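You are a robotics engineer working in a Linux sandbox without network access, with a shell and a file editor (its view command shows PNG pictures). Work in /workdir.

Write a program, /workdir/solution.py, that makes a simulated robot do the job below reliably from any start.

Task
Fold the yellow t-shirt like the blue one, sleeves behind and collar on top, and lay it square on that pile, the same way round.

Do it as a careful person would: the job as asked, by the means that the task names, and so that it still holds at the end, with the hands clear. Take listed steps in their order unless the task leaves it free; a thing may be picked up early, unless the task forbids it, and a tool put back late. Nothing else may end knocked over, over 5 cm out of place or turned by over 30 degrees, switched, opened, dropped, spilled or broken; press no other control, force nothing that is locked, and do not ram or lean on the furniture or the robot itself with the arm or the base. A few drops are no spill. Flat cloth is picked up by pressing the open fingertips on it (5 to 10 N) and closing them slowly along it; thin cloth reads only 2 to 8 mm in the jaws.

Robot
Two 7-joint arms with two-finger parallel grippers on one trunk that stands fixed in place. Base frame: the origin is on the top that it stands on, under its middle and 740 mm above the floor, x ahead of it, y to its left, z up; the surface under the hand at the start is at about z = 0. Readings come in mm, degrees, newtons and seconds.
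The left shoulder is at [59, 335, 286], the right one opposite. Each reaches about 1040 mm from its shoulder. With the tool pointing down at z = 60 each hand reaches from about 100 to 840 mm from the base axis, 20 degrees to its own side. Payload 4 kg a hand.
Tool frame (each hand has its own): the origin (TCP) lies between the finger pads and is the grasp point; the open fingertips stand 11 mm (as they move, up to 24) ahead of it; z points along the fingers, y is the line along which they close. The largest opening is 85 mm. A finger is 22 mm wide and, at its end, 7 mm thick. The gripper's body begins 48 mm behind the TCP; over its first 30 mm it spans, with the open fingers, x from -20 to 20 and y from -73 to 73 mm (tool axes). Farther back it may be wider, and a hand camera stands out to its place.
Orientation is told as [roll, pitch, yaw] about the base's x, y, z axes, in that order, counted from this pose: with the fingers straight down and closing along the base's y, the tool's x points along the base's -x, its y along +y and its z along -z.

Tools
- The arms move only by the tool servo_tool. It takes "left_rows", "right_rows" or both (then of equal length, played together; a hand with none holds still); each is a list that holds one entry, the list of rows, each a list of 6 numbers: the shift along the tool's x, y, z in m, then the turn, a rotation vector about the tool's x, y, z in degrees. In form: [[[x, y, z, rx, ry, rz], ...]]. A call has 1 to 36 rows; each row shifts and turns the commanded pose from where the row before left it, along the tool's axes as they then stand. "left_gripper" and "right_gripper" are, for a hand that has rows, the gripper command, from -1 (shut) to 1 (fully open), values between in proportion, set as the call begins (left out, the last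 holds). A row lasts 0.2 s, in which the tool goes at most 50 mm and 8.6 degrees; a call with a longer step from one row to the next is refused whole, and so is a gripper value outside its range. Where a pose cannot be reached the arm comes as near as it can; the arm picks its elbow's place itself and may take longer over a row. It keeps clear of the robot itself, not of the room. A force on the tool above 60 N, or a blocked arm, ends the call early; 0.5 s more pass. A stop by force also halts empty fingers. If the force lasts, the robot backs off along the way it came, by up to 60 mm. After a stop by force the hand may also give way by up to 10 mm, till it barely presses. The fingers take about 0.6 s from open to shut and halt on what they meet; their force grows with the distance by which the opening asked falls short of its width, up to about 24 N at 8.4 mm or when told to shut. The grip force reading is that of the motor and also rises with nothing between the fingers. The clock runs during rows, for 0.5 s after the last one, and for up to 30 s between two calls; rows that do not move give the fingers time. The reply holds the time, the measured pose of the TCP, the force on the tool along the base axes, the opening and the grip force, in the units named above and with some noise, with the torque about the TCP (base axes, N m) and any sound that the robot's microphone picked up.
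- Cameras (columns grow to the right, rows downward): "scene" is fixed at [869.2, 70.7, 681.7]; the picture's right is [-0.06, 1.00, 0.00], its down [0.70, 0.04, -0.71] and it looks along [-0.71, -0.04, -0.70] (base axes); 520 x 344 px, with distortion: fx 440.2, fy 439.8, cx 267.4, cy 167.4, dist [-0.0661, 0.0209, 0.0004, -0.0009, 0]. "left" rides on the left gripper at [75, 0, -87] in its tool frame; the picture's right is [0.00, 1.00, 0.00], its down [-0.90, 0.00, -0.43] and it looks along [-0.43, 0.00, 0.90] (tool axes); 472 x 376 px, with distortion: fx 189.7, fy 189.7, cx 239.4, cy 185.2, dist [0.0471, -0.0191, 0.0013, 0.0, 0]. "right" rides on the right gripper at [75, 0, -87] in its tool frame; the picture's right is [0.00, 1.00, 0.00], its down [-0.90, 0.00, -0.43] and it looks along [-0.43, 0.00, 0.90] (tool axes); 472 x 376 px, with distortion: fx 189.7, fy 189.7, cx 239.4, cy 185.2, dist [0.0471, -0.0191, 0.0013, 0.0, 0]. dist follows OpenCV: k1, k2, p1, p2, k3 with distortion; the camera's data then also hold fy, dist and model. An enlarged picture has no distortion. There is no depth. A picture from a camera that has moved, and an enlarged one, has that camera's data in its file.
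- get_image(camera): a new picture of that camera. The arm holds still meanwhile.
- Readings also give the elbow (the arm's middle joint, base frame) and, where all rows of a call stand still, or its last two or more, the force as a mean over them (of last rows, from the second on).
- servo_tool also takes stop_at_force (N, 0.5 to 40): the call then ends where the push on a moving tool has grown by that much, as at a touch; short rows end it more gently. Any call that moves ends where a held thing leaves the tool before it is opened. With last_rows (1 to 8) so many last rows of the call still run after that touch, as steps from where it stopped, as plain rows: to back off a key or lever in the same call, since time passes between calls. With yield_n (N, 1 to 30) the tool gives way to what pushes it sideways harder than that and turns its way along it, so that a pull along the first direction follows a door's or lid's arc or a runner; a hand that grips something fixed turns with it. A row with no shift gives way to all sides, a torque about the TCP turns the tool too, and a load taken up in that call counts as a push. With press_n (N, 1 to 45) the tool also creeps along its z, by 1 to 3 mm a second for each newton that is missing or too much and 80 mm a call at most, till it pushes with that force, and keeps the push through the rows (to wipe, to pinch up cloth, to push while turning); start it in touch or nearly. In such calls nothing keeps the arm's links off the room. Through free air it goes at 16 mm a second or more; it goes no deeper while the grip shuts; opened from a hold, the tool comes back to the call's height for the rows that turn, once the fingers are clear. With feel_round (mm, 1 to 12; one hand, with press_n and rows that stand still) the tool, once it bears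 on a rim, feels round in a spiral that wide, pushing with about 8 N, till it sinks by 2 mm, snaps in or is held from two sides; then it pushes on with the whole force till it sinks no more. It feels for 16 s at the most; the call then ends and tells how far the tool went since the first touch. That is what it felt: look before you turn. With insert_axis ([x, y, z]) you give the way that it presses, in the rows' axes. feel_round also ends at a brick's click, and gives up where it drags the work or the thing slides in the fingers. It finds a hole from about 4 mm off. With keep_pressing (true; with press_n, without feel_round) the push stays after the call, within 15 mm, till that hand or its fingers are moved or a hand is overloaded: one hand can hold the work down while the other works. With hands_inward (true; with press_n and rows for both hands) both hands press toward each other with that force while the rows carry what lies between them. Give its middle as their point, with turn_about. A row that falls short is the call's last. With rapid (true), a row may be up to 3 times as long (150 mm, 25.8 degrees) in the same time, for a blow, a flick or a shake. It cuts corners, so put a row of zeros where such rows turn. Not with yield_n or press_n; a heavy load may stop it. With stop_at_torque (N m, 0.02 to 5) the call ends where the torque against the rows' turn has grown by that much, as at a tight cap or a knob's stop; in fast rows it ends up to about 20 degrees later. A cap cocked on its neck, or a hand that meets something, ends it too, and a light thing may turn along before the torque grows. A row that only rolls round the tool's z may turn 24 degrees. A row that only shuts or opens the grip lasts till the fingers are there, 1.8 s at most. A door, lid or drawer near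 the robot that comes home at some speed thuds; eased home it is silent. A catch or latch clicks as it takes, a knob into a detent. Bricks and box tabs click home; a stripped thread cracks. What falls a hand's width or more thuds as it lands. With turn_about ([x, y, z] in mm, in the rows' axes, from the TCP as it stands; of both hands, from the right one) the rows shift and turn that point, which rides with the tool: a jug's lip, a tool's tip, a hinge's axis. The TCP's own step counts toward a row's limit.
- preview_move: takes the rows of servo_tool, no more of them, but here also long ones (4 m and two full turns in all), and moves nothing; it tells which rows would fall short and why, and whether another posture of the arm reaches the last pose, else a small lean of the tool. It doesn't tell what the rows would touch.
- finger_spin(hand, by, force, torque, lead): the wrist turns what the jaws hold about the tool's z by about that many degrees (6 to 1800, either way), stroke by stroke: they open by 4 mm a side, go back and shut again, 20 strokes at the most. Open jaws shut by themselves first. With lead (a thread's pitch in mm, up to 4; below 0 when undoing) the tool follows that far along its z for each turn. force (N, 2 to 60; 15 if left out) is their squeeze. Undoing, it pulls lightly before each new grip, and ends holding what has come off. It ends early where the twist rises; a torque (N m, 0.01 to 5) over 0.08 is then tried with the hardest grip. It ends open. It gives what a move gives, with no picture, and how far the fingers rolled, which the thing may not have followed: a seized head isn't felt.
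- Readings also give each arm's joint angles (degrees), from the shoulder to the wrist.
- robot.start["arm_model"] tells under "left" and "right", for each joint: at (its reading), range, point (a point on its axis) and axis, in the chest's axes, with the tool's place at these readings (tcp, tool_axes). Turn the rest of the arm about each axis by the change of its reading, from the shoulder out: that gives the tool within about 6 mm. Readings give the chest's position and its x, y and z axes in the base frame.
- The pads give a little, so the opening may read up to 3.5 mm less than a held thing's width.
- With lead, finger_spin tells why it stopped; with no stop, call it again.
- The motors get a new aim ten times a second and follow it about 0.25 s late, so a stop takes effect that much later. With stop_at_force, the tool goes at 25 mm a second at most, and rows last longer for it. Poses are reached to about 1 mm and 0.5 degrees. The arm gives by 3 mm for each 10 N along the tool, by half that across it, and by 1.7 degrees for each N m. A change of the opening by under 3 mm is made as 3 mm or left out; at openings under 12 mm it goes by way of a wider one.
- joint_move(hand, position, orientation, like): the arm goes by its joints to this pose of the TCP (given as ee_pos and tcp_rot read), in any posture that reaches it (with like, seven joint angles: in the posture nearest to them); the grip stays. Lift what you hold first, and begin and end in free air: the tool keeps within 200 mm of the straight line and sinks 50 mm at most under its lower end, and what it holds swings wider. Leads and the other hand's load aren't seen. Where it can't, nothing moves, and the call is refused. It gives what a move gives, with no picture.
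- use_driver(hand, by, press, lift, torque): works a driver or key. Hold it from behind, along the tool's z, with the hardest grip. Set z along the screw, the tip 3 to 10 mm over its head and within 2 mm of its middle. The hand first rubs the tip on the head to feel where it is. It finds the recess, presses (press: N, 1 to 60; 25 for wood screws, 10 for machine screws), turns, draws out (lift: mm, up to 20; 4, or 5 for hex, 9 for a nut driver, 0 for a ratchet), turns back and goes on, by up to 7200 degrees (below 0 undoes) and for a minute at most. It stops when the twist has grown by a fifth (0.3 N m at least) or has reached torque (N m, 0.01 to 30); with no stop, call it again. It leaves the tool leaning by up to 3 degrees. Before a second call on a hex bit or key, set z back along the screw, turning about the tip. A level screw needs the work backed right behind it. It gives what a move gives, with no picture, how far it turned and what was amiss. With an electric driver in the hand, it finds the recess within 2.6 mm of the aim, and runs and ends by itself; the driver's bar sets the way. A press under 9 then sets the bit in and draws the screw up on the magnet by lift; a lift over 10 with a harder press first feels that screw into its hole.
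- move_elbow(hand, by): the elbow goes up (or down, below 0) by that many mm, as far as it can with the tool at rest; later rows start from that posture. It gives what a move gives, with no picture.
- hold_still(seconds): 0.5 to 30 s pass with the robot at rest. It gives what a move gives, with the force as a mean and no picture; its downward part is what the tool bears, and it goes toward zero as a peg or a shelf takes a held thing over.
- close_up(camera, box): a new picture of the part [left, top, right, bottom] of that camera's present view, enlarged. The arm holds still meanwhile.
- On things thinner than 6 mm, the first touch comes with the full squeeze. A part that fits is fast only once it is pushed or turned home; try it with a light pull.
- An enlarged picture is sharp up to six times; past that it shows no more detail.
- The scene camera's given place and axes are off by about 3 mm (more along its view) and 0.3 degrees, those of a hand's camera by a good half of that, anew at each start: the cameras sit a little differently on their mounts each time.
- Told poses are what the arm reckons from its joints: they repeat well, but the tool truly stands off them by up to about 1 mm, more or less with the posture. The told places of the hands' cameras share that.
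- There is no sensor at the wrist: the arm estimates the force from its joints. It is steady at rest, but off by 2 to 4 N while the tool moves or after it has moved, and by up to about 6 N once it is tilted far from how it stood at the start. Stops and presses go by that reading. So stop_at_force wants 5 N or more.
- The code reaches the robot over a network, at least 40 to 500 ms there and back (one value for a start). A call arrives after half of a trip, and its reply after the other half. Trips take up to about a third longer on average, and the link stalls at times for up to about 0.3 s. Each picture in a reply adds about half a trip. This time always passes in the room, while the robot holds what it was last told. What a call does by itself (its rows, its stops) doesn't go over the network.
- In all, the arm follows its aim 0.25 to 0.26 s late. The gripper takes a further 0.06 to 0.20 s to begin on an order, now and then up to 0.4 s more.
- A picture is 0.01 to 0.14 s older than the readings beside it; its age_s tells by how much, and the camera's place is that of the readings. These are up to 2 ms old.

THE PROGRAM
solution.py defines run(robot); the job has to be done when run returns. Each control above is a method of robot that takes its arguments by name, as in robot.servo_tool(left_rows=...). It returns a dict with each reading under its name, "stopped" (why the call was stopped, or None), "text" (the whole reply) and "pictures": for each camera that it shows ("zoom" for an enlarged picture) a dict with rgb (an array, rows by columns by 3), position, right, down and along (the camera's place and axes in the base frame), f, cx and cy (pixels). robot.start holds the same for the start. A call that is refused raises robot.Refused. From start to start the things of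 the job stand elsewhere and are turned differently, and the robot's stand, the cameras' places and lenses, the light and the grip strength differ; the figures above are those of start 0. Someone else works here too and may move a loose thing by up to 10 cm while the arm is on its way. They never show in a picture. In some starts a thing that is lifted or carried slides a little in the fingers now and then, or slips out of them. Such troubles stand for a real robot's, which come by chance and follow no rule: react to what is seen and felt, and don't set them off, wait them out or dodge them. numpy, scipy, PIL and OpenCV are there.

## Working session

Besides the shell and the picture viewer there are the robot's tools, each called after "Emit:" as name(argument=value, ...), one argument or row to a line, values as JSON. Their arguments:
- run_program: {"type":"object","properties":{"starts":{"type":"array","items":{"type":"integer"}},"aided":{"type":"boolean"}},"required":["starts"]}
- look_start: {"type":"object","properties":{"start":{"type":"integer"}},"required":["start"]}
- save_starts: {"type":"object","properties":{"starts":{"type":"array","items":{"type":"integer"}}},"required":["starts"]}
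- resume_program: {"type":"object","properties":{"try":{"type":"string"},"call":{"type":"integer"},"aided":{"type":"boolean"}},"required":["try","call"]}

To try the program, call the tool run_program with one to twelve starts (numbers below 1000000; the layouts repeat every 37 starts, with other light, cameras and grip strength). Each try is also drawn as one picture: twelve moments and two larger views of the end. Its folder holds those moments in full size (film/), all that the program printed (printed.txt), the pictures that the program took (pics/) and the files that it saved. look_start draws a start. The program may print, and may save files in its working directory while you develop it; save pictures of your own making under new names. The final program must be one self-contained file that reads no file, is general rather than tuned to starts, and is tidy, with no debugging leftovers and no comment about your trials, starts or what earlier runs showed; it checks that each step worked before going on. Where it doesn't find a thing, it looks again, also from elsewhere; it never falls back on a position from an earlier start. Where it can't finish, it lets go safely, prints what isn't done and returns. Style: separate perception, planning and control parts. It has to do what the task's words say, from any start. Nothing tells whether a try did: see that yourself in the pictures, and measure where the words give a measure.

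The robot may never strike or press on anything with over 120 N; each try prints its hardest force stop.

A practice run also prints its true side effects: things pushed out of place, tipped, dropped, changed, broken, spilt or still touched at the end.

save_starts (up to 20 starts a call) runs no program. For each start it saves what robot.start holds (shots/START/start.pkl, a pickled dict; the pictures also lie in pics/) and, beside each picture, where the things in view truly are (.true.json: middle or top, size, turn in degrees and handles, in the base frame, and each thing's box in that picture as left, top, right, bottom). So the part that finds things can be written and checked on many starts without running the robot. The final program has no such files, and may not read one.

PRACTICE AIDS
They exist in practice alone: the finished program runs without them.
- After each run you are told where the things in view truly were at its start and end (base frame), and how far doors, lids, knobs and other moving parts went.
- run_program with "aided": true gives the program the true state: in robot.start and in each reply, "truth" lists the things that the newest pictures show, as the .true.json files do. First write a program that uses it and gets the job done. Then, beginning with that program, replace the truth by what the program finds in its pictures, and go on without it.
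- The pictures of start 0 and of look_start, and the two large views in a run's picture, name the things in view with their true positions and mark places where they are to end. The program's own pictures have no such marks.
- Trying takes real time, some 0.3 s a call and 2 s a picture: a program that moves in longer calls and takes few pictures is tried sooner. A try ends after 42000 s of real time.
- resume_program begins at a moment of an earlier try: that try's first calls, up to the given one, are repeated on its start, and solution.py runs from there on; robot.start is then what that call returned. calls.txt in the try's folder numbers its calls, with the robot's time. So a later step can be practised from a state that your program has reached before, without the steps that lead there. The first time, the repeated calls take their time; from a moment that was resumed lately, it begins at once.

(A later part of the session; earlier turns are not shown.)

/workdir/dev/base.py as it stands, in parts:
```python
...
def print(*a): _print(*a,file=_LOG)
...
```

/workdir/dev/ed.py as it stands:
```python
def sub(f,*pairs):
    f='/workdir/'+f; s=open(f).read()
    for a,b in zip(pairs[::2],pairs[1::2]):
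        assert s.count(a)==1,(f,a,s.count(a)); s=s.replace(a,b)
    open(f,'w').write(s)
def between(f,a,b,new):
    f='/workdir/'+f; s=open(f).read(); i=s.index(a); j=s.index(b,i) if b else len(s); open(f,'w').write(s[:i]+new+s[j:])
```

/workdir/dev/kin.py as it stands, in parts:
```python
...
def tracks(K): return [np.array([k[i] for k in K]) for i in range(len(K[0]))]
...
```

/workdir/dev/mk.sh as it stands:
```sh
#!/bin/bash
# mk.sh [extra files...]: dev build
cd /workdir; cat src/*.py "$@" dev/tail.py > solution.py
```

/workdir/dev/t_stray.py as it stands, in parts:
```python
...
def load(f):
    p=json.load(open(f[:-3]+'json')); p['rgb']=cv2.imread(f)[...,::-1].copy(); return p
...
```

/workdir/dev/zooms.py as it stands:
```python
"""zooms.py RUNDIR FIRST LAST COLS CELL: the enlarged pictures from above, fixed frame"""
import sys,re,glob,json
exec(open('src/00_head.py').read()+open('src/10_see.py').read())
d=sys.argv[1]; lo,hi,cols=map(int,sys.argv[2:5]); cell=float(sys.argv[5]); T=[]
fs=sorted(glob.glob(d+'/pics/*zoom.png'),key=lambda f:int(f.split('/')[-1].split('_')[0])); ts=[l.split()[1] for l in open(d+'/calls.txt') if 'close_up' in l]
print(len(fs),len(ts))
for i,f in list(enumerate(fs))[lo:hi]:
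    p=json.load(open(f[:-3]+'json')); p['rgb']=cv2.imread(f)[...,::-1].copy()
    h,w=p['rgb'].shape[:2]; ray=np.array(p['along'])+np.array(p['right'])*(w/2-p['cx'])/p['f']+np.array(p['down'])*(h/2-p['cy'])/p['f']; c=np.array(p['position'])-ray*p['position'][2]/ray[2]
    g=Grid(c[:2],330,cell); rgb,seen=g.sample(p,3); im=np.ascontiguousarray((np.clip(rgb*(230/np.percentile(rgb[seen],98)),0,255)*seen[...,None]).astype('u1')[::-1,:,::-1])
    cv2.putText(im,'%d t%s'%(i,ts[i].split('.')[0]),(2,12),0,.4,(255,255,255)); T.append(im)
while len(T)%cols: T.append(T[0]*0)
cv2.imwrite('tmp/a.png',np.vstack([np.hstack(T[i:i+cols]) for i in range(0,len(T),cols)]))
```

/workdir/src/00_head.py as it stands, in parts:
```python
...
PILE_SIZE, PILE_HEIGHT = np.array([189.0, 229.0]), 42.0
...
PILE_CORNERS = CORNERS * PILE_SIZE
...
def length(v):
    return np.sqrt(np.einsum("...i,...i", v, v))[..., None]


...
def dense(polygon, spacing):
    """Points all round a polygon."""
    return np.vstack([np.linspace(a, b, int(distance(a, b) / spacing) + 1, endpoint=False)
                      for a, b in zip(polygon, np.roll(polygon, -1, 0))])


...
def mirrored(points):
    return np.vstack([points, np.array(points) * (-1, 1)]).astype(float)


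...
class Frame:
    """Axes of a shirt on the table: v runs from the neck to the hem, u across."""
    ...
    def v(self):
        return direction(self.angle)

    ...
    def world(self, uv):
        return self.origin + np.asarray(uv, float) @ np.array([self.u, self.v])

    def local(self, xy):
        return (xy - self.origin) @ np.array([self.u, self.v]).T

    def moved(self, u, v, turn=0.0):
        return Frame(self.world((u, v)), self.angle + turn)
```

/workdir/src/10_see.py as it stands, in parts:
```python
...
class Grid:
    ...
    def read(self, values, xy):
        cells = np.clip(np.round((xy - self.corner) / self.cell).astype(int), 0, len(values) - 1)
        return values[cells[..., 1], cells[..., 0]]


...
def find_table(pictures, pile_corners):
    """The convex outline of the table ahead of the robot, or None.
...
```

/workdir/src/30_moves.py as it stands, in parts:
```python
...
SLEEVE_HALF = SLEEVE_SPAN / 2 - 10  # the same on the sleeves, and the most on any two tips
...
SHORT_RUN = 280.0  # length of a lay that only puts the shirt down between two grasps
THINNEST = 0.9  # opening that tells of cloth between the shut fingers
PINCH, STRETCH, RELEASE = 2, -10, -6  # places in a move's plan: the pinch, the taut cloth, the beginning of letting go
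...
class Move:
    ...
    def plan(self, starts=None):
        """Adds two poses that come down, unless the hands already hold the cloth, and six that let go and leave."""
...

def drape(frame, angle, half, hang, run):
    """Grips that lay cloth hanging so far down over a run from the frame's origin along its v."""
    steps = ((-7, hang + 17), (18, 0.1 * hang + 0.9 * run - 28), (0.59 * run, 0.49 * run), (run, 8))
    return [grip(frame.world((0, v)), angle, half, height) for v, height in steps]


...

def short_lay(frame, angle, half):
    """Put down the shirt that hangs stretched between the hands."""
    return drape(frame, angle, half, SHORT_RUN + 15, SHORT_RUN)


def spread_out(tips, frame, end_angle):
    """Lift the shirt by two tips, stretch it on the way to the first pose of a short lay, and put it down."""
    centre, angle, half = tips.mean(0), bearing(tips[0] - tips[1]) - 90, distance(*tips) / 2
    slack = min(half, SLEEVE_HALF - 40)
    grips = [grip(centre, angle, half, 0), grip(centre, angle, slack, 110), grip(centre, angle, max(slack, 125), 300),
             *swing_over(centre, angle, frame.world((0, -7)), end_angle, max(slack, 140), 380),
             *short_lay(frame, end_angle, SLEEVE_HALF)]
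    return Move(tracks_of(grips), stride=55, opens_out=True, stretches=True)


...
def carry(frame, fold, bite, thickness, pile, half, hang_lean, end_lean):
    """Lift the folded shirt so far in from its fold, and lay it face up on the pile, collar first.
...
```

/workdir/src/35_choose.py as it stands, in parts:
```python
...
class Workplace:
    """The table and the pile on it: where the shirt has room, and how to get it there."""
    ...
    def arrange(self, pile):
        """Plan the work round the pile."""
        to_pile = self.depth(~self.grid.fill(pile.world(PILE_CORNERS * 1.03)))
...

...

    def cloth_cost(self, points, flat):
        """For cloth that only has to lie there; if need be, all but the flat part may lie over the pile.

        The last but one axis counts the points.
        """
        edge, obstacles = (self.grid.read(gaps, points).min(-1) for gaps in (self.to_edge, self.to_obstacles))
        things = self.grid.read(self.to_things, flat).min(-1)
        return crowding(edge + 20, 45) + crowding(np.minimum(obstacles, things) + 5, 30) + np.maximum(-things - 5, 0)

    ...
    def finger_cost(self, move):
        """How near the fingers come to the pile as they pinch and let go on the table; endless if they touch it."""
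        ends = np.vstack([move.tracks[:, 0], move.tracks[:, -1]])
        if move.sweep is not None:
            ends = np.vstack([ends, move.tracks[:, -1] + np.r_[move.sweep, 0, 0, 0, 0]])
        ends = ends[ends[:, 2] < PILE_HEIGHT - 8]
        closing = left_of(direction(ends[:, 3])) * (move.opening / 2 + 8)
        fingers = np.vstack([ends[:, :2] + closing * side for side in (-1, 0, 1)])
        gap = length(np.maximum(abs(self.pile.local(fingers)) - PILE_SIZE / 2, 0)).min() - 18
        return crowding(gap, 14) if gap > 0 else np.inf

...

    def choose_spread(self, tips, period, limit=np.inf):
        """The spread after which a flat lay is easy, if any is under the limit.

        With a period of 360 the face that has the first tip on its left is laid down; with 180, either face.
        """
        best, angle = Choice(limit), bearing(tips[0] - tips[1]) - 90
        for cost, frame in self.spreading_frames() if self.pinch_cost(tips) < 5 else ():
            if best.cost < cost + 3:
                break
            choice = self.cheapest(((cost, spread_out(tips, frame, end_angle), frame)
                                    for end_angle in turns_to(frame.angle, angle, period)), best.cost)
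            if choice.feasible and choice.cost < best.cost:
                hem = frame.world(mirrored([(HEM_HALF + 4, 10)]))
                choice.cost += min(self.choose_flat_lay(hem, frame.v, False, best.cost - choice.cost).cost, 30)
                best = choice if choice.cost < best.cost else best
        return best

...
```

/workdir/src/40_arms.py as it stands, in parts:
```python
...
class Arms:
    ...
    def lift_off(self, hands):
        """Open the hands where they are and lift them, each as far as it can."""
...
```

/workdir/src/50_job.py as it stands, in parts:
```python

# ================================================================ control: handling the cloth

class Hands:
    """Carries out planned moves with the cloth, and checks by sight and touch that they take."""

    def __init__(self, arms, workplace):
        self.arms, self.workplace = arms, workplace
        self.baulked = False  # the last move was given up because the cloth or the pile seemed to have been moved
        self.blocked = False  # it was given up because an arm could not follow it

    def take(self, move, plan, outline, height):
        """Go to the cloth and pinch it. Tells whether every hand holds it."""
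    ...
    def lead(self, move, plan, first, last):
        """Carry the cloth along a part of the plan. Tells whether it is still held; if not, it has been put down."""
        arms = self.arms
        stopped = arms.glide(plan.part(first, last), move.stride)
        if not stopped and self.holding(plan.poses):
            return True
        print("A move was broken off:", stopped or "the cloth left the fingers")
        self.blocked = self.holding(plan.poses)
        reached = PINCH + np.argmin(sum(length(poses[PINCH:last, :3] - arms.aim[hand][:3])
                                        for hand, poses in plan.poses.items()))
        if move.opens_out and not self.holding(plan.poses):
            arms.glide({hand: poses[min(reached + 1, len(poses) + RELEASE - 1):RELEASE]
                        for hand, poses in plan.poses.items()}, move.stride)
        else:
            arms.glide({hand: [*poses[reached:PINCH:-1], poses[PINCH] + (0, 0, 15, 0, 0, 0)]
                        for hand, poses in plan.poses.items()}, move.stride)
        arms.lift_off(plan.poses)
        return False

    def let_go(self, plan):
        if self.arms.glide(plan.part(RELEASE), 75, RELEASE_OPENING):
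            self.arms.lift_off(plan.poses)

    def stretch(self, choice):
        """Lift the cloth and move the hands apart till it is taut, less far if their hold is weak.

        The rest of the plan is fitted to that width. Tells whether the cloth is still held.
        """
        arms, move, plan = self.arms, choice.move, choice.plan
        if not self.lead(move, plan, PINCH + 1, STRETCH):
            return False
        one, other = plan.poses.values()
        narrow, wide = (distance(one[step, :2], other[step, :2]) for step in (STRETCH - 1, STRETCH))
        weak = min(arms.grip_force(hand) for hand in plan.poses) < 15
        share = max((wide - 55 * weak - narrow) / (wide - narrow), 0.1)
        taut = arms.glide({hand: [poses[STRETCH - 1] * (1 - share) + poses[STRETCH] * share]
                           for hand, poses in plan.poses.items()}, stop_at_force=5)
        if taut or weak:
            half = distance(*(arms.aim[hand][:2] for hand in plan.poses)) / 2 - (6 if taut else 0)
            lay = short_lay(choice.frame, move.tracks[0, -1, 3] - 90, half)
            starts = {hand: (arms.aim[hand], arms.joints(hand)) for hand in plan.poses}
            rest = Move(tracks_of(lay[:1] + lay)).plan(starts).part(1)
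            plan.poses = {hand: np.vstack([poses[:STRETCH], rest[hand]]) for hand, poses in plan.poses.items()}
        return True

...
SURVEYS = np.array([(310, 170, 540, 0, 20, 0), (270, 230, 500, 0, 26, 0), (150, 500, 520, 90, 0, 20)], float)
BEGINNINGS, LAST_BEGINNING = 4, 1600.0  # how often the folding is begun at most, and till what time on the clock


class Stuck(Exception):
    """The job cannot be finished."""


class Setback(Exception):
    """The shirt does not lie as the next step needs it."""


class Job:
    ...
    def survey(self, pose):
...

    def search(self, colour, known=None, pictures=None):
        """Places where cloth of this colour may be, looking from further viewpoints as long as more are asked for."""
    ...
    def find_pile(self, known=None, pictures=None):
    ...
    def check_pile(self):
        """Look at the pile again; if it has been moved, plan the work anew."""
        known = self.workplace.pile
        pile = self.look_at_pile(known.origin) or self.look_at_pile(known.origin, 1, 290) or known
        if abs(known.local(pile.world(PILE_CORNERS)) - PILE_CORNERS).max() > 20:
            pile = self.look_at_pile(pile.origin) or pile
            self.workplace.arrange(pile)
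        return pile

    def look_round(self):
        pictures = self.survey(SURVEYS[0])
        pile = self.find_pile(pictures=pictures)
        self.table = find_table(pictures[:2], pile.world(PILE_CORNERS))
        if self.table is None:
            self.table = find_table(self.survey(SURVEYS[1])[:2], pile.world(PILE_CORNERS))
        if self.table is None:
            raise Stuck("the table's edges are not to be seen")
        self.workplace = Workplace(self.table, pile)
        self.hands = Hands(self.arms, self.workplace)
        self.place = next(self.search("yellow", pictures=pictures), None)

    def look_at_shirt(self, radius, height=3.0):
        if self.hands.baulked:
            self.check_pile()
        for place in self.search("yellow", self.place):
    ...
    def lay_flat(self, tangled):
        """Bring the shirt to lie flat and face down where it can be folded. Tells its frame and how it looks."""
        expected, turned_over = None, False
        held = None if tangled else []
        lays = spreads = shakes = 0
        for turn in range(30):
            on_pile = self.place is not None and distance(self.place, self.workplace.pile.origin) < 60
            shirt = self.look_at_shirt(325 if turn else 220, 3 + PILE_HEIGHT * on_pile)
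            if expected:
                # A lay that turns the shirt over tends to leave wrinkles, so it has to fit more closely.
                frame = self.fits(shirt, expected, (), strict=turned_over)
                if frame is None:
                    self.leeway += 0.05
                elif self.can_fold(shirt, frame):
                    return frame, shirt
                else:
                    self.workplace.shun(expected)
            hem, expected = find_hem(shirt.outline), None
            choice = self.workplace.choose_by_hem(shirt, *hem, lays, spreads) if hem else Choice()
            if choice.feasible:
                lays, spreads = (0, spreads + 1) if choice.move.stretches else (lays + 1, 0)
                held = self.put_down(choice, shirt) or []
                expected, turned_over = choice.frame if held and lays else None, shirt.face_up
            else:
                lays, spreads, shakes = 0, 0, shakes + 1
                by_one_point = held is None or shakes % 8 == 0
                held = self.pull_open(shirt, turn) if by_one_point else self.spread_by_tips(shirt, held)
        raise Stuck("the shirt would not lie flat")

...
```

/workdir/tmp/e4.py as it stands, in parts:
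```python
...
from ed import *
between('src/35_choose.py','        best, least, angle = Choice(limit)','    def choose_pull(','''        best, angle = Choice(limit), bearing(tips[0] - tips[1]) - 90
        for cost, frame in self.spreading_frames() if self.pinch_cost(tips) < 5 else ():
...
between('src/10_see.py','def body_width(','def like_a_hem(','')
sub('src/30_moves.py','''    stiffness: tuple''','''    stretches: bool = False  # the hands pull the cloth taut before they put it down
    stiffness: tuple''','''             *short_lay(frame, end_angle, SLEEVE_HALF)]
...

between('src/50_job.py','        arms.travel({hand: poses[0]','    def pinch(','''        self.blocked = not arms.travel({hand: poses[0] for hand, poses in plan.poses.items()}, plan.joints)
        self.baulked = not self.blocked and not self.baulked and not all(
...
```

```bash
cd /workdir && python3 - <<'EOF'
import sys; sys.path.insert(0,'dev')
from ed import *
sub('src/30_moves.py',
'''def drape(frame, angle, half, hang, run):
    """Grips that lay cloth hanging so far down over a run from the frame's origin along its v."""
    steps = ((-7, hang + 17), (18, 0.1 * hang + 0.9 * run - 28), (0.59 * run, 0.49 * run), (run, 8))
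''','''def drape(frame, angle, half, hang, run, end_height=LAID):
    """Grips that lay cloth hanging so far down over a run from the frame's origin along its v."""
    steps = ((-7, hang + 17), (18, 0.1 * hang + 0.9 * run - 28), (0.59 * run, 0.49 * run), (run, end_height))
''',
'''THINNEST = 0.9 ''','''LAID = 8.0  # height of the fingertips where a lay ends on the table
THINNEST = 0.9 ''',
'''def short_lay(frame, angle, half):
    """Put down the shirt that hangs stretched between the hands."""
    return drape(frame, angle, half, SHORT_RUN + 15, SHORT_RUN)


def spread_out(tips, frame, end_angle):''','''def short_lay(frame, angle, half, end_height):
    """Put down the shirt that hangs stretched between the hands."""
    return drape(frame, angle, half, SHORT_RUN + 15, SHORT_RUN, end_height)


def spread_out(tips, frame, end_angle, end_height):''',
'*short_lay(frame, end_angle, SLEEVE_HALF)]','*short_lay(frame, end_angle, SLEEVE_HALF, end_height)]')
sub('src/35_choose.py',
'''    def cloth_cost(self, points, flat):''','''    def roomy(self, limit):
        """Whether the shirt can be folded somewhere at less than this cost."""
        return any(cost < limit for cost, _ in self.folding_frames)

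    def gap_to_pile(self, points):
        return length(np.maximum(abs(self.pile.local(points)) - PILE_SIZE / 2, 0)).min()

    def cloth_cost(self, points, flat):''',
'''        gap = length(np.maximum(abs(self.pile.local(fingers)) - PILE_SIZE / 2, 0)).min() - 18
''','''        gap = self.gap_to_pile(fingers) - 18 if len(ends) else np.inf
''',
'''    def choose_spread(self, tips, period, limit=np.inf):''','''    def end_height(self, frame):
        """A short lay ends above the pile where the taut cloth between the hands would push against its side."""
        taut = dense(mirrored([(SLEEVE_HALF, SHORT_RUN), (SLEEVE_HALF, SHORT_RUN - 30)])[[0, 1, 3, 2]], 10)
        return LAID if self.gap_to_pile(frame.world(taut)) > 8 else PILE_HEIGHT + 14

    def choose_spread(self, tips, period, limit=np.inf):''',
'spread_out(tips, frame, end_angle), frame)','spread_out(tips, frame, end_angle, self.end_height(frame)), frame)')
sub('src/50_job.py',
'''# ================================================================ control: handling the cloth

class Hands:''','''# ================================================================ control: handling the cloth

class Stuck(Exception):
    """The job cannot be finished."""


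class Hands:''',
'''class Stuck(Exception):
    """The job cannot be finished."""


class Setback''','class Setback',
'''could not follow it
''','''could not follow it
        self.knocks = 0  # moves that were stopped by force
''',
'''        arms.lift_off(plan.poses)
        return False

    def let_go''','''        arms.lift_off(plan.poses)
        self.knocks += "force" in (stopped or "")
        if self.knocks > 2:
            raise Stuck("the hands keep meeting something that is in their way")
        return False

    def let_go''',
'lay = short_lay(choice.frame, move.tracks[0, -1, 3] - 90, half)','lay = short_lay(choice.frame, move.tracks[0, -1, 3] - 90, half, move.tracks[0, -1, 2])',
'''            self.workplace.arrange(pile)
        return pile
''','''            self.workplace.arrange(pile)
            if not self.workplace.roomy(HOPELESS):
                raise Stuck("the pile has been moved and leaves no room to fold the shirt")
        return pile

    def find_workplace(self, pile, pictures):
        """The table round the pile; it is surveyed from elsewhere if its edges do not show or leave little room."""
        found = None
        for pose in SURVEYS[:2]:
            table, pictures = find_table((pictures or self.survey(pose))[:2], pile.world(PILE_CORNERS)), None
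            if table is not None and (workplace := Workplace(table, pile)).roomy(HOPELESS):
                found = workplace
                if found.roomy(HOPELESS / 2):
                    break
        if found is None:
            raise Stuck("no room to fold the shirt is to be seen on the table")
        return found
''',
'''        pile = self.find_pile(pictures=pictures)
        self.table = find_table(pictures[:2], pile.world(PILE_CORNERS))
        if self.table is None:
            self.table = find_table(self.survey(SURVEYS[1])[:2], pile.world(PILE_CORNERS))
        if self.table is None:
            raise Stuck("the table's edges are not to be seen")
        self.workplace = Workplace(self.table, pile)
        self.hands = Hands(self.arms, self.workplace)
''','''        self.workplace = self.find_workplace(self.find_pile(pictures=pictures), pictures)
        self.table, self.hands = self.workplace.table, Hands(self.arms, self.workplace)
''',
'''        expected, turned_over = None, False
''','''        expected, turned_over, at_pile = None, False, False
''',
'''3 + PILE_HEIGHT * on_pile)
''','''3 + PILE_HEIGHT * on_pile)
            was_at_pile, at_pile = at_pile, self.workplace.gap_to_pile(shirt.outline) == 0
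            if was_at_pile and not at_pile:
                self.check_pile()
''',
'''and till what time on the clock
''','''and till what time on the clock
HOPELESS = 138.0  # cost of a place for folding at which two of the moves cannot be made
''')
EOF
grep -n "ends\[ends" -A5 src/35_choose.py; cat dev/tail.py | head -70; cat dev/l650.py; python3 --version
```

```text
77:        ends = ends[ends[:, 2] < PILE_HEIGHT - 8]
78-        closing = left_of(direction(ends[:, 3])) * (move.opening / 2 + 8)
79-        fingers = np.vstack([ends[:, :2] + closing * side for side in (-1, 0, 1)])
80-        gap = self.gap_to_pile(fingers) - 18 if len(ends) else np.inf
81-        return crowding(gap, 14) if gap > 0 else np.inf
82-


# ---------------- development only: logging and recording
import time as _t, pickle as _pk
_LOG=open('log.txt','w',buffering=1)
def log(*a): print(*a,file=_LOG)
_np=[0]
LIMIT=globals().get("LIMIT",480)
class SystemExit_(Exception): pass
def _thing(truth,n): return next((t for t in truth or [] if n in t['name']),None)
class _Spy:
    def __init__(s,r): s._r=r; s.n=0; s.start=r.start; s.Refused=r.Refused; s.truth=r.start.get('truth')
    def __getattr__(s,name):
        f=getattr(s._r,name)
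        def g(**k):
            t=_t.time()
            try: o=f(**k)
            except s.Refused as e: log('  REFUSED',name,k.get('hand'),str(e)[:160]); raise
            s.n+=1
            if o.get('truth'): s.truth=o['truth']
            if name in('get_image','close_up'):
                y=_thing(o.get('truth'),'yellow'); b=_thing(o.get('truth'),'blue')
                if name=='get_image': log('#',s.n,'pic',k['camera'],y and {q:y[q] for q in('top_z','lies_open','own_corners','neck')},b and (b['centre'],b['yaw']))
            elif 'left_ee_pos' in o:
                hs=[h for h in HANDS if h+'_rows' in k or k.get('hand')==h]
                log('#',s.n,name[:5],'%.0fs'%(_t.time()-t),'t',o['clock'],'STOP '+str(o['stopped'])[:60] if o['stopped'] else '',*[f"{h[0]}{np.round(o[h+'_ee_pos']).astype(int).tolist()} F{o[h+'_ft_force']} w{o[h+'_width']} g{o[h+'_grasp_force']:.0f}" for h in hs],*[str(v)[:200] for q,v in o.items() if 'reach' in q or 'short' in q])
                if o['clock']>LIMIT+s.start['clock']: raise SystemExit_('dev limit')
            return o
        return g
def keep(name,obj):
    _np[0]+=1; _pk.dump(obj,open('k%02d_%s.pkl'%(_np[0],name),'wb'))
_run=run
def run(robot):
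    global SPY
    SPY=_Spy(robot); t=_t.time()
    try: _run(SPY)
    except SystemExit_ as e: print(e)
    finally: log('END real %.0f s'%(_t.time()-t))
def _wrap(owner,name,after):
    g=globals() if owner is None else None
    f=g[name] if g else getattr(owner,name)
    def w(*a,**k):
        t=_t.time(); r=f(*a,**k)
        try: after(r,_t.time()-t,*a,**k)
        except Exception as e: log('  logerr',name,repr(e))
        return r
    g.__setitem__(name,w) if g else setattr(owner,name,w)
def _F(f): return f and '(%.0f,%.0f,%.1f)'%(*f.origin,f.angle)
def _C(c): return 'cost %.1f plan %.1f %s'%(c.cost,c.plan.cost if c.plan else -1,_F(c.frame))
if 'Job' in globals():
    def _ls(r,t,p,c,rad,h=3.,table=None):
        keep('look',dict(p=p,c=c,r=rad,h=h,table=table,truth=SPY.truth)); log('  SHIRT k%02d'%_np[0],r and (int(area(r.outline)),bool(r.whole),int(r.print_area),len(r.blue)))
    _wrap(None,'see_shirt',_ls)
    _wrap(None,'see_pile',lambda r,t,*a:log('  PILE',_F(r)))
    _wrap(None,'find_table',lambda r,t,*a:log('  TABLE',r is not None and r.round().astype(int).tolist()))
    _wrap(None,'find_hem',lambda r,t,*a:log('  HEM',r and r[0].round().tolist()))
    _wrap(None,'match',lambda r,t,*a:log('  MATCH',_F(r[0]),'%.1f %.1f'%(np.percentile(r[2],80),r[2].max()),r[1][r[2].argmax()].round()))
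    _wrap(None,'fit_pattern',lambda r,t,*a:log('  flaw %.2f'%r[1]))
    _wrap(None,'side_points',lambda r,t,*a:log('  SIDE',np.round(r).tolist()))
    _wrap(None,'hem_of_strip',lambda r,t,*a:log('  STRIP',np.round(r)))
    _wrap(None,'see_folded',lambda r,t,*a:log('  FOLDED',_F(r[0]),np.round(r[1]),'flaw %.2f'%r[2],'rel',a[1].local(r[0].origin).round(1)))
    _wrap(None,'lies_as_before',lambda r,t,*a:r or (keep('hover',a[:5]+((a[5].origin,a[5].angle),)),log('  MOVED? k%02d'%_np[0])))
    _wrap(Workplace,'find_folding_frames',lambda r,t,*a:log('  FRAMES %.0fs'%t,[('%.1f'%c,_F(f)) for c,f in r[:3]]))
    _wrap(Workplace,'choose_spread',lambda r,t,*a:r.move and log('== SPREAD',a[1].round().tolist(),_C(r),a[2],'%.0fs'%t))
    _wrap(Workplace,'choose_pull',lambda r,t,*a:log('== PULL',a[1].round().tolist(),_C(r)))
    _wrap(Workplace,'choose_by_hem',lambda r,t,*a:r.move and not r.move.stretches and log('== HEMLAY %.0fs'%t,'up',a[1].print_area>150,_C(r),'rest None roll',int(np.diff(r.move.tracks[:,[0,3],:2].mean(0),axis=0)[0]@a[3])))
    _take=Hands.take
    def _tk(s,m,p,*a): log('== take cost %.1f'%p.cost,{h:np.round(q[PINCH]).astype(int).tolist() for h,q in p.poses.items()}); m.stiffness and log('  CARRY',[[int(q[i,4:]@direction(m.tracks[0,-1,3]-90)) for i in(RELEASE-5,RELEASE-1)] for q in p.poses.values()]); return _take(s,m,p,*a)
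    Hands.take=_tk
LIMIT=650
Python 3.13.15
```

```bash
cd /workdir && python3 - <<'EOF'
import sys; sys.path.insert(0,'dev')
from ed import *
sub('src/35_choose.py',' - 18 if len(ends) else np.inf',' - 18')
sub('src/50_job.py','''            if table is not None and (workplace := Workplace(table, pile)).roomy(HOPELESS):
                found = workplace
''','''            workplace = None if table is None else Workplace(table, pile)
            if workplace and workplace.roomy(HOPELESS):
                found = workplace
''')
EOF
echo "LIMIT=900" > dev/l900.py; cat src/*.py > tmp/final.py; python3 dev/lint.py 2>&1 | grep -v "attr?" | head; awk 'length>120' src/*.py; head -30 dev/fake.py; dev/mk.sh dev/l900.py; python3 -c "import solution"
```

```text
1758 lines; longest 120 ; >120: 0
"""dry run: a robot that only tracks poses and replays pictures"""
import sys,pickle,numpy as np
from scipy.spatial.transform import Rotation as Rot
class Fake:
    class Refused(Exception): pass
    def __init__(s,start):
        s.start=start; R0=np.diag([-1.,1,-1]); s.R0=R0; s.t=0
        s.p={h:np.array(start[h+'_ee_pos'],float) for h in('left','right')}; s.R={h:Rot.from_euler('xyz',start[h+'_tcp_rot'],degrees=True).as_matrix()@R0 for h in s.p}
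    def out(s):
        o=dict(s.start); o['text']=''; o['clock']=round(s.t,1)
        for h in s.p: o[h+'_ee_pos']=s.p[h].round(1).tolist(); o[h+'_tcp_rot']=Rot.from_matrix(s.R[h]@s.R0).as_euler('xyz',degrees=True).tolist()
        return o
    def servo_tool(s,**k):
        m=3 if k.get('rapid') else 1
        for h in s.p:
            for r in k.get(h+'_rows',[[]])[0]:
                assert np.linalg.norm(r[:3])<=.05*m and np.linalg.norm(r[3:])<=8.6*m,r
                s.p[h]=s.p[h]+s.R[h]@r[:3]*1000; s.R[h]=s.R[h]@Rot.from_rotvec(r[3:],degrees=True).as_matrix()
        s.t+=.8+.2*len(k.get('left_rows',k.get('right_rows'))[0])
        return s.out()
    def hold_still(s,seconds): return s.out()
    def joint_move(s,hand,position,orientation,like):
        s.p[hand]=np.array(position); s.R[hand]=Rot.from_euler('xyz',orientation,degrees=True).as_matrix()@s.R0; s.start[hand+'_joint angles']=like; s.t+=3; return s.out()
```

Emit:
run_program(
  starts=[2551,2588,2625,2517,2529,2548,2547,2515],
  aided=true,
)

```text
start 2551: the program ran to its end; ended at 802 s after 290 calls; force stops 0; side effects: none; picture: runs/046_start2551/film.png
truly, at the start (base frame, mm): yellow t-shirt middle [187.0, -191.0, 31.0], its own corners (two of the hem, then the upper outer ends) [[215.0, -208.0, 2.0], [202.0, -181.0, 1.0], [205.0, -86.0, 1.0], [123.0, -274.0, 2.0]], the middle of its top edge [136.0, -181.0, 2.0], 21% lying open; folded blue t-shirt middle [384.0, 24.0, 31.0], turned 24.0 degrees; folded red t-shirt middle [386.0, 33.0, 10.0], turned 21.0 degrees
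truly, at the end (base frame, mm): yellow t-shirt middle [386.0, 25.0, 59.0], its own corners (two of the hem, then the upper outer ends) [[317.0, 75.0, 47.0], [394.0, 112.0, 48.0], [347.0, 95.0, 43.0], [390.0, 36.0, 61.0]], the middle of its top edge [338.0, 128.0, 51.0], 26% lying open
A move was broken off: the cloth left the fingers
The yellow shirt lies folded on the pile.

start 2588: the program ran to its end; ended at 291 s after 99 calls; force stops 0; side effects: none; picture: runs/046_start2588/film.png
truly, at the start (base frame, mm): yellow t-shirt middle [187.0, -191.0, 31.0], its own corners (two of the hem, then the upper outer ends) [[215.0, -208.0, 2.0], [202.0, -181.0, 1.0], [205.0, -86.0, 1.0], [123.0, -274.0, 2.0]], the middle of its top edge [136.0, -181.0, 2.0], 21% lying open; folded blue t-shirt middle [384.0, 24.0, 31.0], turned 24.0 degrees; folded red t-shirt middle [386.0, 33.0, 10.0], turned 21.0 degrees
truly, at the end (base frame, mm): yellow t-shirt middle [391.0, 11.0, 55.0], its own corners (two of the hem, then the upper outer ends) [[340.0, 61.0, 51.0], [379.0, 107.0, 47.0], [343.0, 37.0, 52.0], [304.0, 22.0, 58.0]], the middle of its top edge [349.0, 126.0, 43.0], 28% lying open
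The yellow shirt lies folded on the pile.

start 2625: the program ran to its end; ended at 279 s after 99 calls; force stops 0; side effects: none; picture: runs/046_start2625/film.png
truly, at the start (base frame, mm): yellow t-shirt middle [187.0, -191.0, 31.0], its own corners (two of the hem, then the upper outer ends) [[215.0, -208.0, 2.0], [202.0, -181.0, 1.0], [205.0, -86.0, 1.0], [123.0, -274.0, 2.0]], the middle of its top edge [136.0, -181.0, 2.0], 21% lying open; folded blue t-shirt middle [384.0, 24.0, 31.0], turned 24.0 degrees; folded red t-shirt middle [386.0, 33.0, 10.0], turned 21.0 degrees
truly, at the end (base frame, mm): yellow t-shirt middle [387.0, 17.0, 55.0], its own corners (two of the hem, then the upper outer ends) [[331.0, 74.0, 58.0], [393.0, 114.0, 50.0], [350.0, 47.0, 52.0], [326.0, 59.0, 53.0]], the middle of its top edge [330.0, 117.0, 43.0], 28% lying open
The yellow shirt lies folded on the pile.

start 2517: the program ran to its end; ended at 286 s after 103 calls; force stops 0; side effects: none; picture: runs/046_start2517/film.png
truly, at the start (base frame, mm): yellow t-shirt middle [290.0, -111.0, 31.0], its own corners (two of the hem, then the upper outer ends) [[322.0, -117.0, 2.0], [300.0, -96.0, 1.0], [271.0, -6.0, 1.0], [258.0, -211.0, 2.0]], the middle of its top edge [239.0, -119.0, 2.0], 21% lying open; folded blue t-shirt middle [532.0, 50.0, 31.0], turned 31.0 degrees; folded red t-shirt middle [535.0, 63.0, 10.0], turned 29.0 degrees
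truly, at the end (base frame, mm): yellow t-shirt middle [540.0, 44.0, 55.0], its own corners (two of the hem, then the upper outer ends) [[477.0, 101.0, 59.0], [519.0, 135.0, 55.0], [485.0, 61.0, 51.0], [569.0, 110.0, 61.0]], the middle of its top edge [474.0, 134.0, 43.0], 26% lying open
The yellow shirt lies folded on the pile.

start 2529: the program ran to its end; ended at 338 s after 126 calls; force stops 0; side effects: none; picture: runs/046_start2529/film.png
truly, at the start (base frame, mm): yellow t-shirt middle [227.0, 52.0, 31.0], its own corners (two of the hem, then the upper outer ends) [[257.0, 40.0, 2.0], [239.0, 64.0, 1.0], [227.0, 158.0, 1.0], [177.0, -40.0, 2.0]], the middle of its top edge [175.0, 54.0, 2.0], 21% lying open; folded blue t-shirt middle [591.0, 277.0, 31.0], turned 45.0 degrees; folded red t-shirt middle [590.0, 291.0, 10.0], turned 42.0 degrees
truly, at the end (base frame, mm): yellow t-shirt middle [593.0, 274.0, 56.0], its own corners (two of the hem, then the upper outer ends) [[519.0, 314.0, 56.0], [590.0, 351.0, 61.0], [536.0, 295.0, 62.0], [590.0, 325.0, 66.0]], the middle of its top edge [500.0, 352.0, 40.0], 28% lying open; folded red t-shirt middle [590.0, 291.0, 10.0], turned 42.0 degrees
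The yellow shirt lies folded on the pile.

start 2548: the program ran to its end; ended at 285 s after 113 calls; force stops 0; side effects: none; picture: runs/046_start2548/film.png
truly, at the start (base frame, mm): yellow t-shirt middle [300.0, -19.0, 31.0], its own corners (two of the hem, then the upper outer ends) [[331.0, -28.0, 2.0], [311.0, -6.0, 1.0], [291.0, 87.0, 1.0], [257.0, -115.0, 2.0]], the middle of its top edge [248.0, -21.0, 2.0], 21% lying open; folded blue t-shirt middle [632.0, 125.0, 31.0], turned 45.0 degrees; folded red t-shirt middle [631.0, 139.0, 10.0], turned 42.0 degrees
truly, at the end (base frame, mm): yellow t-shirt middle [634.0, 119.0, 55.0], its own corners (two of the hem, then the upper outer ends) [[560.0, 142.0, 55.0], [603.0, 206.0, 46.0], [578.0, 118.0, 61.0], [645.0, 138.0, 57.0]], the middle of its top edge [535.0, 197.0, 37.0], 28% lying open
The yellow shirt lies folded on the pile.

start 2547: the program ran to its end; ended at 253 s after 99 calls; force stops 0; side effects: none; picture: runs/046_start2547/film.png
truly, at the start (base frame, mm): yellow t-shirt middle [358.0, -167.0, 31.0], its own corners (two of the hem, then the upper outer ends) [[388.0, -178.0, 2.0], [370.0, -154.0, 1.0], [357.0, -60.0, 1.0], [309.0, -259.0, 2.0]], the middle of its top edge [306.0, -165.0, 2.0], 21% lying open; folded blue t-shirt middle [534.0, 82.0, 31.0], turned 34.0 degrees; folded red t-shirt middle [537.0, 97.0, 10.0], turned 31.0 degrees
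truly, at the end (base frame, mm): yellow t-shirt middle [529.0, 69.0, 56.0], its own corners (two of the hem, then the upper outer ends) [[472.0, 124.0, 48.0], [515.0, 157.0, 46.0], [471.0, 70.0, 56.0], [541.0, 138.0, 65.0]], the middle of its top edge [460.0, 168.0, 43.0], 27% lying open
The yellow shirt lies folded on the pile.

start 2515: the program ran to its end; ended at 367 s after 114 calls; force stops 0; side effects: none; picture: runs/046_start2515/film.png
truly, at the start (base frame, mm): yellow t-shirt middle [356.0, -37.0, 31.0], its own corners (two of the hem, then the upper outer ends) [[388.0, -35.0, 2.0], [362.0, -20.0, 1.0], [310.0, 59.0, 1.0], [351.0, -142.0, 2.0]], the middle of its top edge [308.0, -58.0, 2.0], 21% lying open; folded blue t-shirt middle [314.0, 361.0, 31.0], turned 107.0 degrees; folded red t-shirt middle [301.0, 361.0, 10.0], turned 104.0 degrees
truly, at the end (base frame, mm): yellow t-shirt middle [323.0, 364.0, 56.0], its own corners (two of the hem, then the upper outer ends) [[282.0, 297.0, 57.0], [249.0, 380.0, 49.0], [258.0, 341.0, 59.0], [260.0, 351.0, 64.0]], the middle of its top edge [203.0, 322.0, 39.0], 30% lying open; folded blue t-shirt middle [314.0, 362.0, 31.0], turned 107.0 degrees; folded red t-shirt middle [301.0, 361.0, 10.0], turned 104.0 degrees
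The yellow shirt lies folded on the pile.
```

```bash
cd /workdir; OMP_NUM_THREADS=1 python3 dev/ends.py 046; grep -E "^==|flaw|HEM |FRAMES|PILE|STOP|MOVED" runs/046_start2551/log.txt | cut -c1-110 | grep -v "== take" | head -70
```

```text
2515 L36 size [183. 232.] edges [-2. -4. -0.  3.] turn 1 out 4 wrinkles 14
2517 L1 size [168. 219.] edges [ 1.  2. -5. -1.] turn 3 out 9 wrinkles 7
2529 L13 size [186. 223.] edges [-4. -7.  1. -8.] turn 2 out 4 wrinkles 6
2547 L31 size [175. 221.] edges [-11.  -4. -17.  -2.] turn 4 out 6 wrinkles 2
2548 L32 size [182. 225.] edges [-2. -9. -2. -4.] turn 1 out 5 wrinkles 21
2551 L35 size [172. 231.] edges [  6. -10.   6.  -5.] turn -5 out 10 wrinkles 104
2588 L35 size [179. 228.] edges [ 6. -2. 11.  2.] turn -2 out 6 wrinkles 19
2625 L35 size [176. 221.] edges [ 1.  0.  4. -2.] turn -1 out 11 wrinkles 6
  PILE (384,22,295.1)
  FRAMES 4s [('28.6', '(437,368,220.0)'), ('32.1', '(386,395,230.0)'), ('40.5', '(413,419,225.0)')]
  HEM None
== SPREAD [[92.0, -179.0], [256.0, -243.0]] cost 21.8 plan 1.2 (174,46,30.0) 180 5s
# 23 servo 28s t 74.0 STOP stopped in row 1 (left hand): the force on the tool changed  l[98, 160, 396] F[-0.9
  HEM None
== PULL [96.0, 104.0] cost 7.2 plan 0.2 (437,368,220.0)
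  HEM None
== SPREAD [[458.0, 285.0], [94.0, 74.0]] cost 20.9 plan 0.7 (73,24,0.0) 180 7s
  HEM None
== SPREAD [[127.0, -61.0], [364.0, 233.0]] cost 20.8 plan 0.2 (73,24,0.0) 180 6s
  HEM None
== SPREAD [[95.0, -74.0], [366.0, 199.0]] cost 21.0 plan 0.7 (73,24,0.0) 180 7s
# 92 servo 24s t 262.5 STOP stopped in row 2 (left hand): the force on the tool changed  l[70, 203, 376] F[0.2
  HEM None
== SPREAD [[165.0, -46.0], [352.0, 209.0]] cost 20.8 plan 0.0 (73,24,0.0) 180 6s
  HEM None
== SPREAD [[146.0, -76.0], [367.0, 193.0]] cost 21.8 plan 0.1 (73,24,0.0) 180 7s
  HEM None
== PULL [295.0, 66.0] cost 7.2 plan 0.1 (437,368,220.0)
# 133 servo 46s t 374.2 STOP stopped in row 2 (left hand): the force on the tool changed  l[295, 66, 72] F[-1.
  PILE (386,22,293.1)
  HEM None
== SPREAD [[221.0, 230.0], [54.0, 95.0]] cost 24.8 plan 4.0 (73,24,0.0) 180 7s
# 153 servo 27s t 434.0 STOP stopped in row 1 (left hand): the force on the tool changed  l[67, 175, 395] F[-1
  HEM [[375.0, -86.0], [369.0, 204.0]]
== SPREAD [[161.0, 58.0], [360.0, 189.0]] cost 22.9 plan 0.0 (73,24,0.0) 180 7s
# 168 servo 18s t 477.8 STOP stopped in row 1 (left hand): the force on the tool changed  l[68, 167, 398] F[-1
  HEM [[393.0, -110.0], [408.0, 167.0]]
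== SPREAD [[175.0, 86.0], [239.0, -59.0]] cost 21.7 plan 1.1 (174,46,30.0) 180 9s
# 183 servo 9s t 519.5 STOP stopped in row 1 (left hand): the force on the tool changed  l[100, 157, 402] F[6.
  HEM None
== SPREAD [[186.0, -33.0], [432.0, 204.0]] cost 20.8 plan 0.0 (73,24,0.0) 180 7s
# 198 servo 41s t 562.9 STOP stopped in row 2 (right hand): the force on the tool changed l[68, 201, 357] F[-2
  HEM [[61.0, 136.0], [87.0, -146.0]]
== HEMLAY 1s up False cost 8.0 plan 5.7 (437,368,220.0) rest None roll 376
  flaw 2.60
  HEM [[9.0, 217.0], [202.0, -24.0]]
== HEMLAY 1s up False cost 12.2 plan 5.2 (386,395,230.0) rest None roll 305
  flaw 0.88
  flaw 0.85
  flaw 0.66
  PILE (389,21,290.5)
  FOLDED (286,310,233.6) [171. 221.] flaw 0.52 rel [ -4. 122.]
  FOLDED (386,32,288.9) [172. 231.] flaw 0.76 rel [  1.7 -11.5]
```

View /workdir/tmp/a.png

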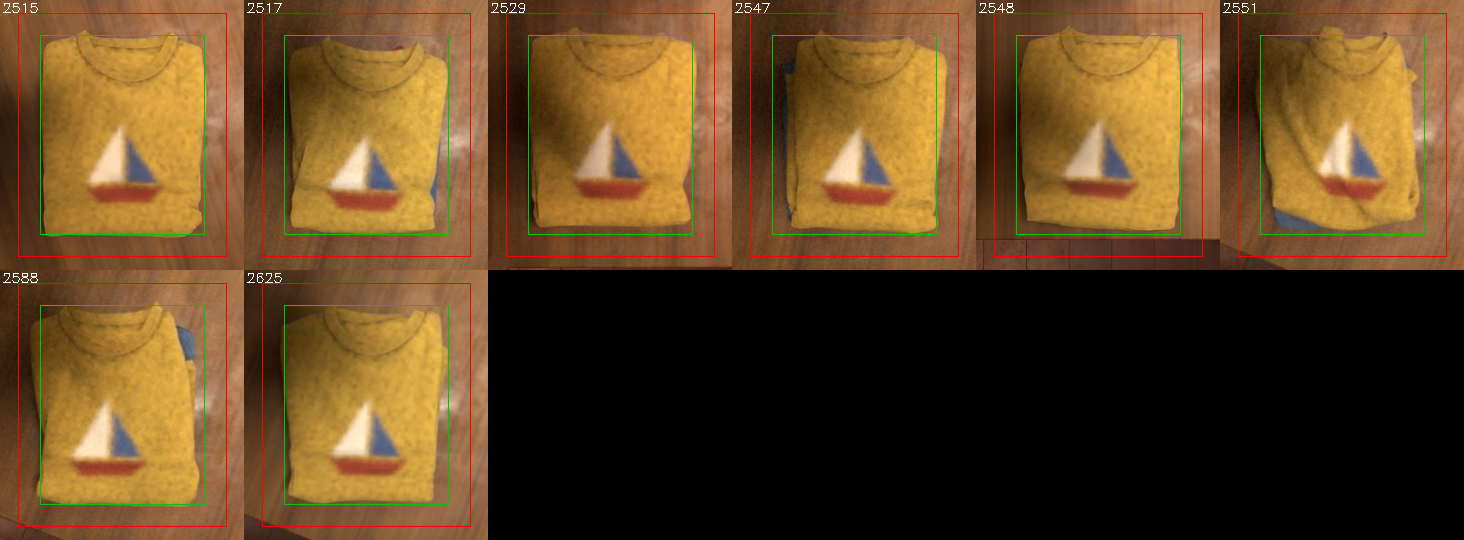

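```bash
cd /workdir && OMP_NUM_THREADS=1 python3 dev/ends.py 043 044 045 2>/dev/null | awk '{printf "%s:%s ",$1,$NF}'; echo; grep -E "MATCH|flaw|STRIP|SIDE|CARRY|take" runs/046_start2551/log.txt | tail -18 | cut -c1-150; ls runs/046_start2551/pics/*zoom.png | wc -l; python3 dev/zooms.py runs/046_start2551 13 21 4 2.1
```

```text
2479:25 2480:18 2481:49 2482:13 2483:234 2484:8 2485:6 2486:10 2487:12 2488:11 2489:7 2490:14 2491:22 2492:5 2493:5 2494:19 2495:19 2496:20 2497:8 2498:8 2499:7 2500:5 2501:12 2502:12 2503:6 2504:25 2505:19 2506:41 2507:11 2508:69 2509:3 2510:5 2511:24 2512:11 2513:10 2514:213 
  MATCH (381,401,230.1) 9.7 41.9 [238. 102.]
  flaw 0.88
  SIDE [[219.0, 103.0], [140.0, 423.0]]
  SIDE [[186.0, 130.0], [155.0, 424.0]]
  SIDE [[186.0, 130.0], [155.0, 424.0]]
== take cost 0.9 {'left': [441, 182, 0, 50, 0, 0], 'right': [229, -24, 0, 50, 0, 0]}
  MATCH (376,404,232.5) 9.9 22.0 [29. 22.]
  flaw 0.85
  SIDE [[218.0, 102.0], [142.0, 418.0]]
== take cost 1.7 {'left': [137, 449, 4, 53, -15, -19], 'right': [9, 158, 0, 53, 0, 0]}
  MATCH (363,405,232.6) 6.9 18.6 [30. 19.]
  flaw 0.66
  STRIP [  1.  69. 437.   0.]
== take cost 2.4 {'left': [41, 109, 2, -37, -11, 8], 'right': [152, 25, 5, -37, -22, 17]}
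  FOLDED (286,310,233.6) [171. 221.] flaw 0.52 rel [ -4. 122.]
== take cost 0.1 {'right': [231, 237, 1, 144, 0, 0]}
  CARRY [[0, -45]]
  FOLDED (386,32,288.9) [172. 231.] flaw 0.76 rel [  1.7 -11.5]
23
23 23
```

View /workdir/tmp/a.png

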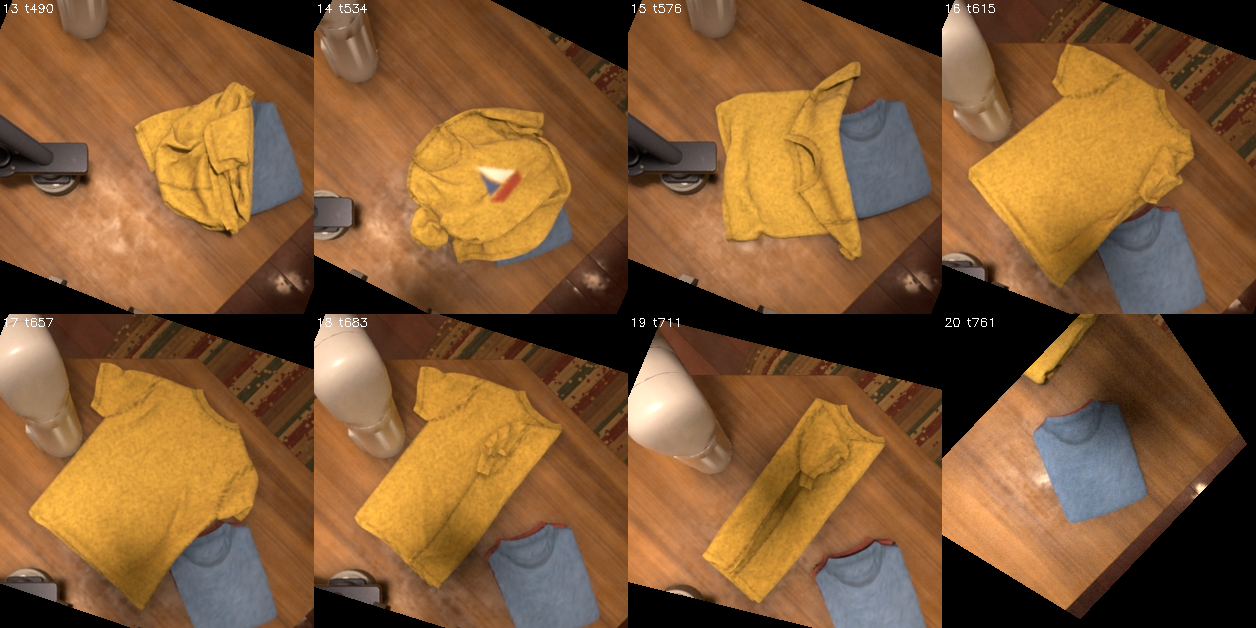

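```bash
cd /workdir && cat > tmp/q.py <<'EOF'
import sys,pickle,glob,re
exec(''.join(open(f).read() for f in sorted(glob.glob('src/*.py'))))
P=pickle.load(open('tmp/piles.pkl','rb')); print('L4',P[4],'L35',P[35])
pile=Frame(np.array([389.,21]),290.5); fr=Frame(np.array([286.,310]),233.6).moved(0,-110.5)
for half,off in ((63,0),(53,0),(43,0),(53,10),(53,-10),(43,20),(43,-20),(48,15),(48,-15)):
    print(half,off,[round(carry(fr.moved(off,0),221,19,4,pile.moved(-off,0),half,*m).plan().cost,1) for m in ((0,45),(0,20),(35,45),(-20,0))])
m=carry(fr.moved(20,0),221,19,4,pile.moved(-20,0),43,0,45); print(fr.local(m.tracks[:,0,:2]).round(),pile.local(m.tracks[:,-1,:2]).round())
for f in sorted(glob.glob('runs/0[34]*_start*/log.txt')):
    t=open(f).read(); c=re.findall(r'CARRY (\[\[[^\]]*\]\])',t)
    if c: print(f[5:-8],int(re.search(r'start(\d+)',f)[1])%37,len(c))
EOF
OMP_NUM_THREADS=1 python3 tmp/q.py; ls -d runs/*start* | awk -F'start' '{n=$2+0; if (n%37==4 && n>2000) print}'
```

```text
L4 (-119.0, 492.0, 146.0) L35 (384.0, 24.0, 24.0)
63 0 [40.1, 40.0, 15.7, 40.4]
53 0 [40.8, 40.7, 17.3, 40.5]
43 0 [41.6, 41.5, 14.0, 40.5]
53 10 [41.5, 41.1, 13.4, 40.2]
53 -10 [40.3, 40.2, 22.1, 40.6]
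43 20 [34.2, 38.6, 16.1, 34.0]
43 -20 [41.6, 40.4, 24.9, 41.0]
48 15 [36.8, 42.4, 8.4, 36.6]
48 -15 [41.0, 40.4, 21.0, 41.0]
[[-23. 202.]
 [ 63. 202.]] [[ 23.  76.]
 [-63.  77.]]
040_start2335 4 1
040_start2372 4 1
041_start2350 19 1
041_start2409 4 2
046_start2551 35 1
runs/040_start2335
runs/040_start2372
runs/041_start2409
runs/043_start2483
```

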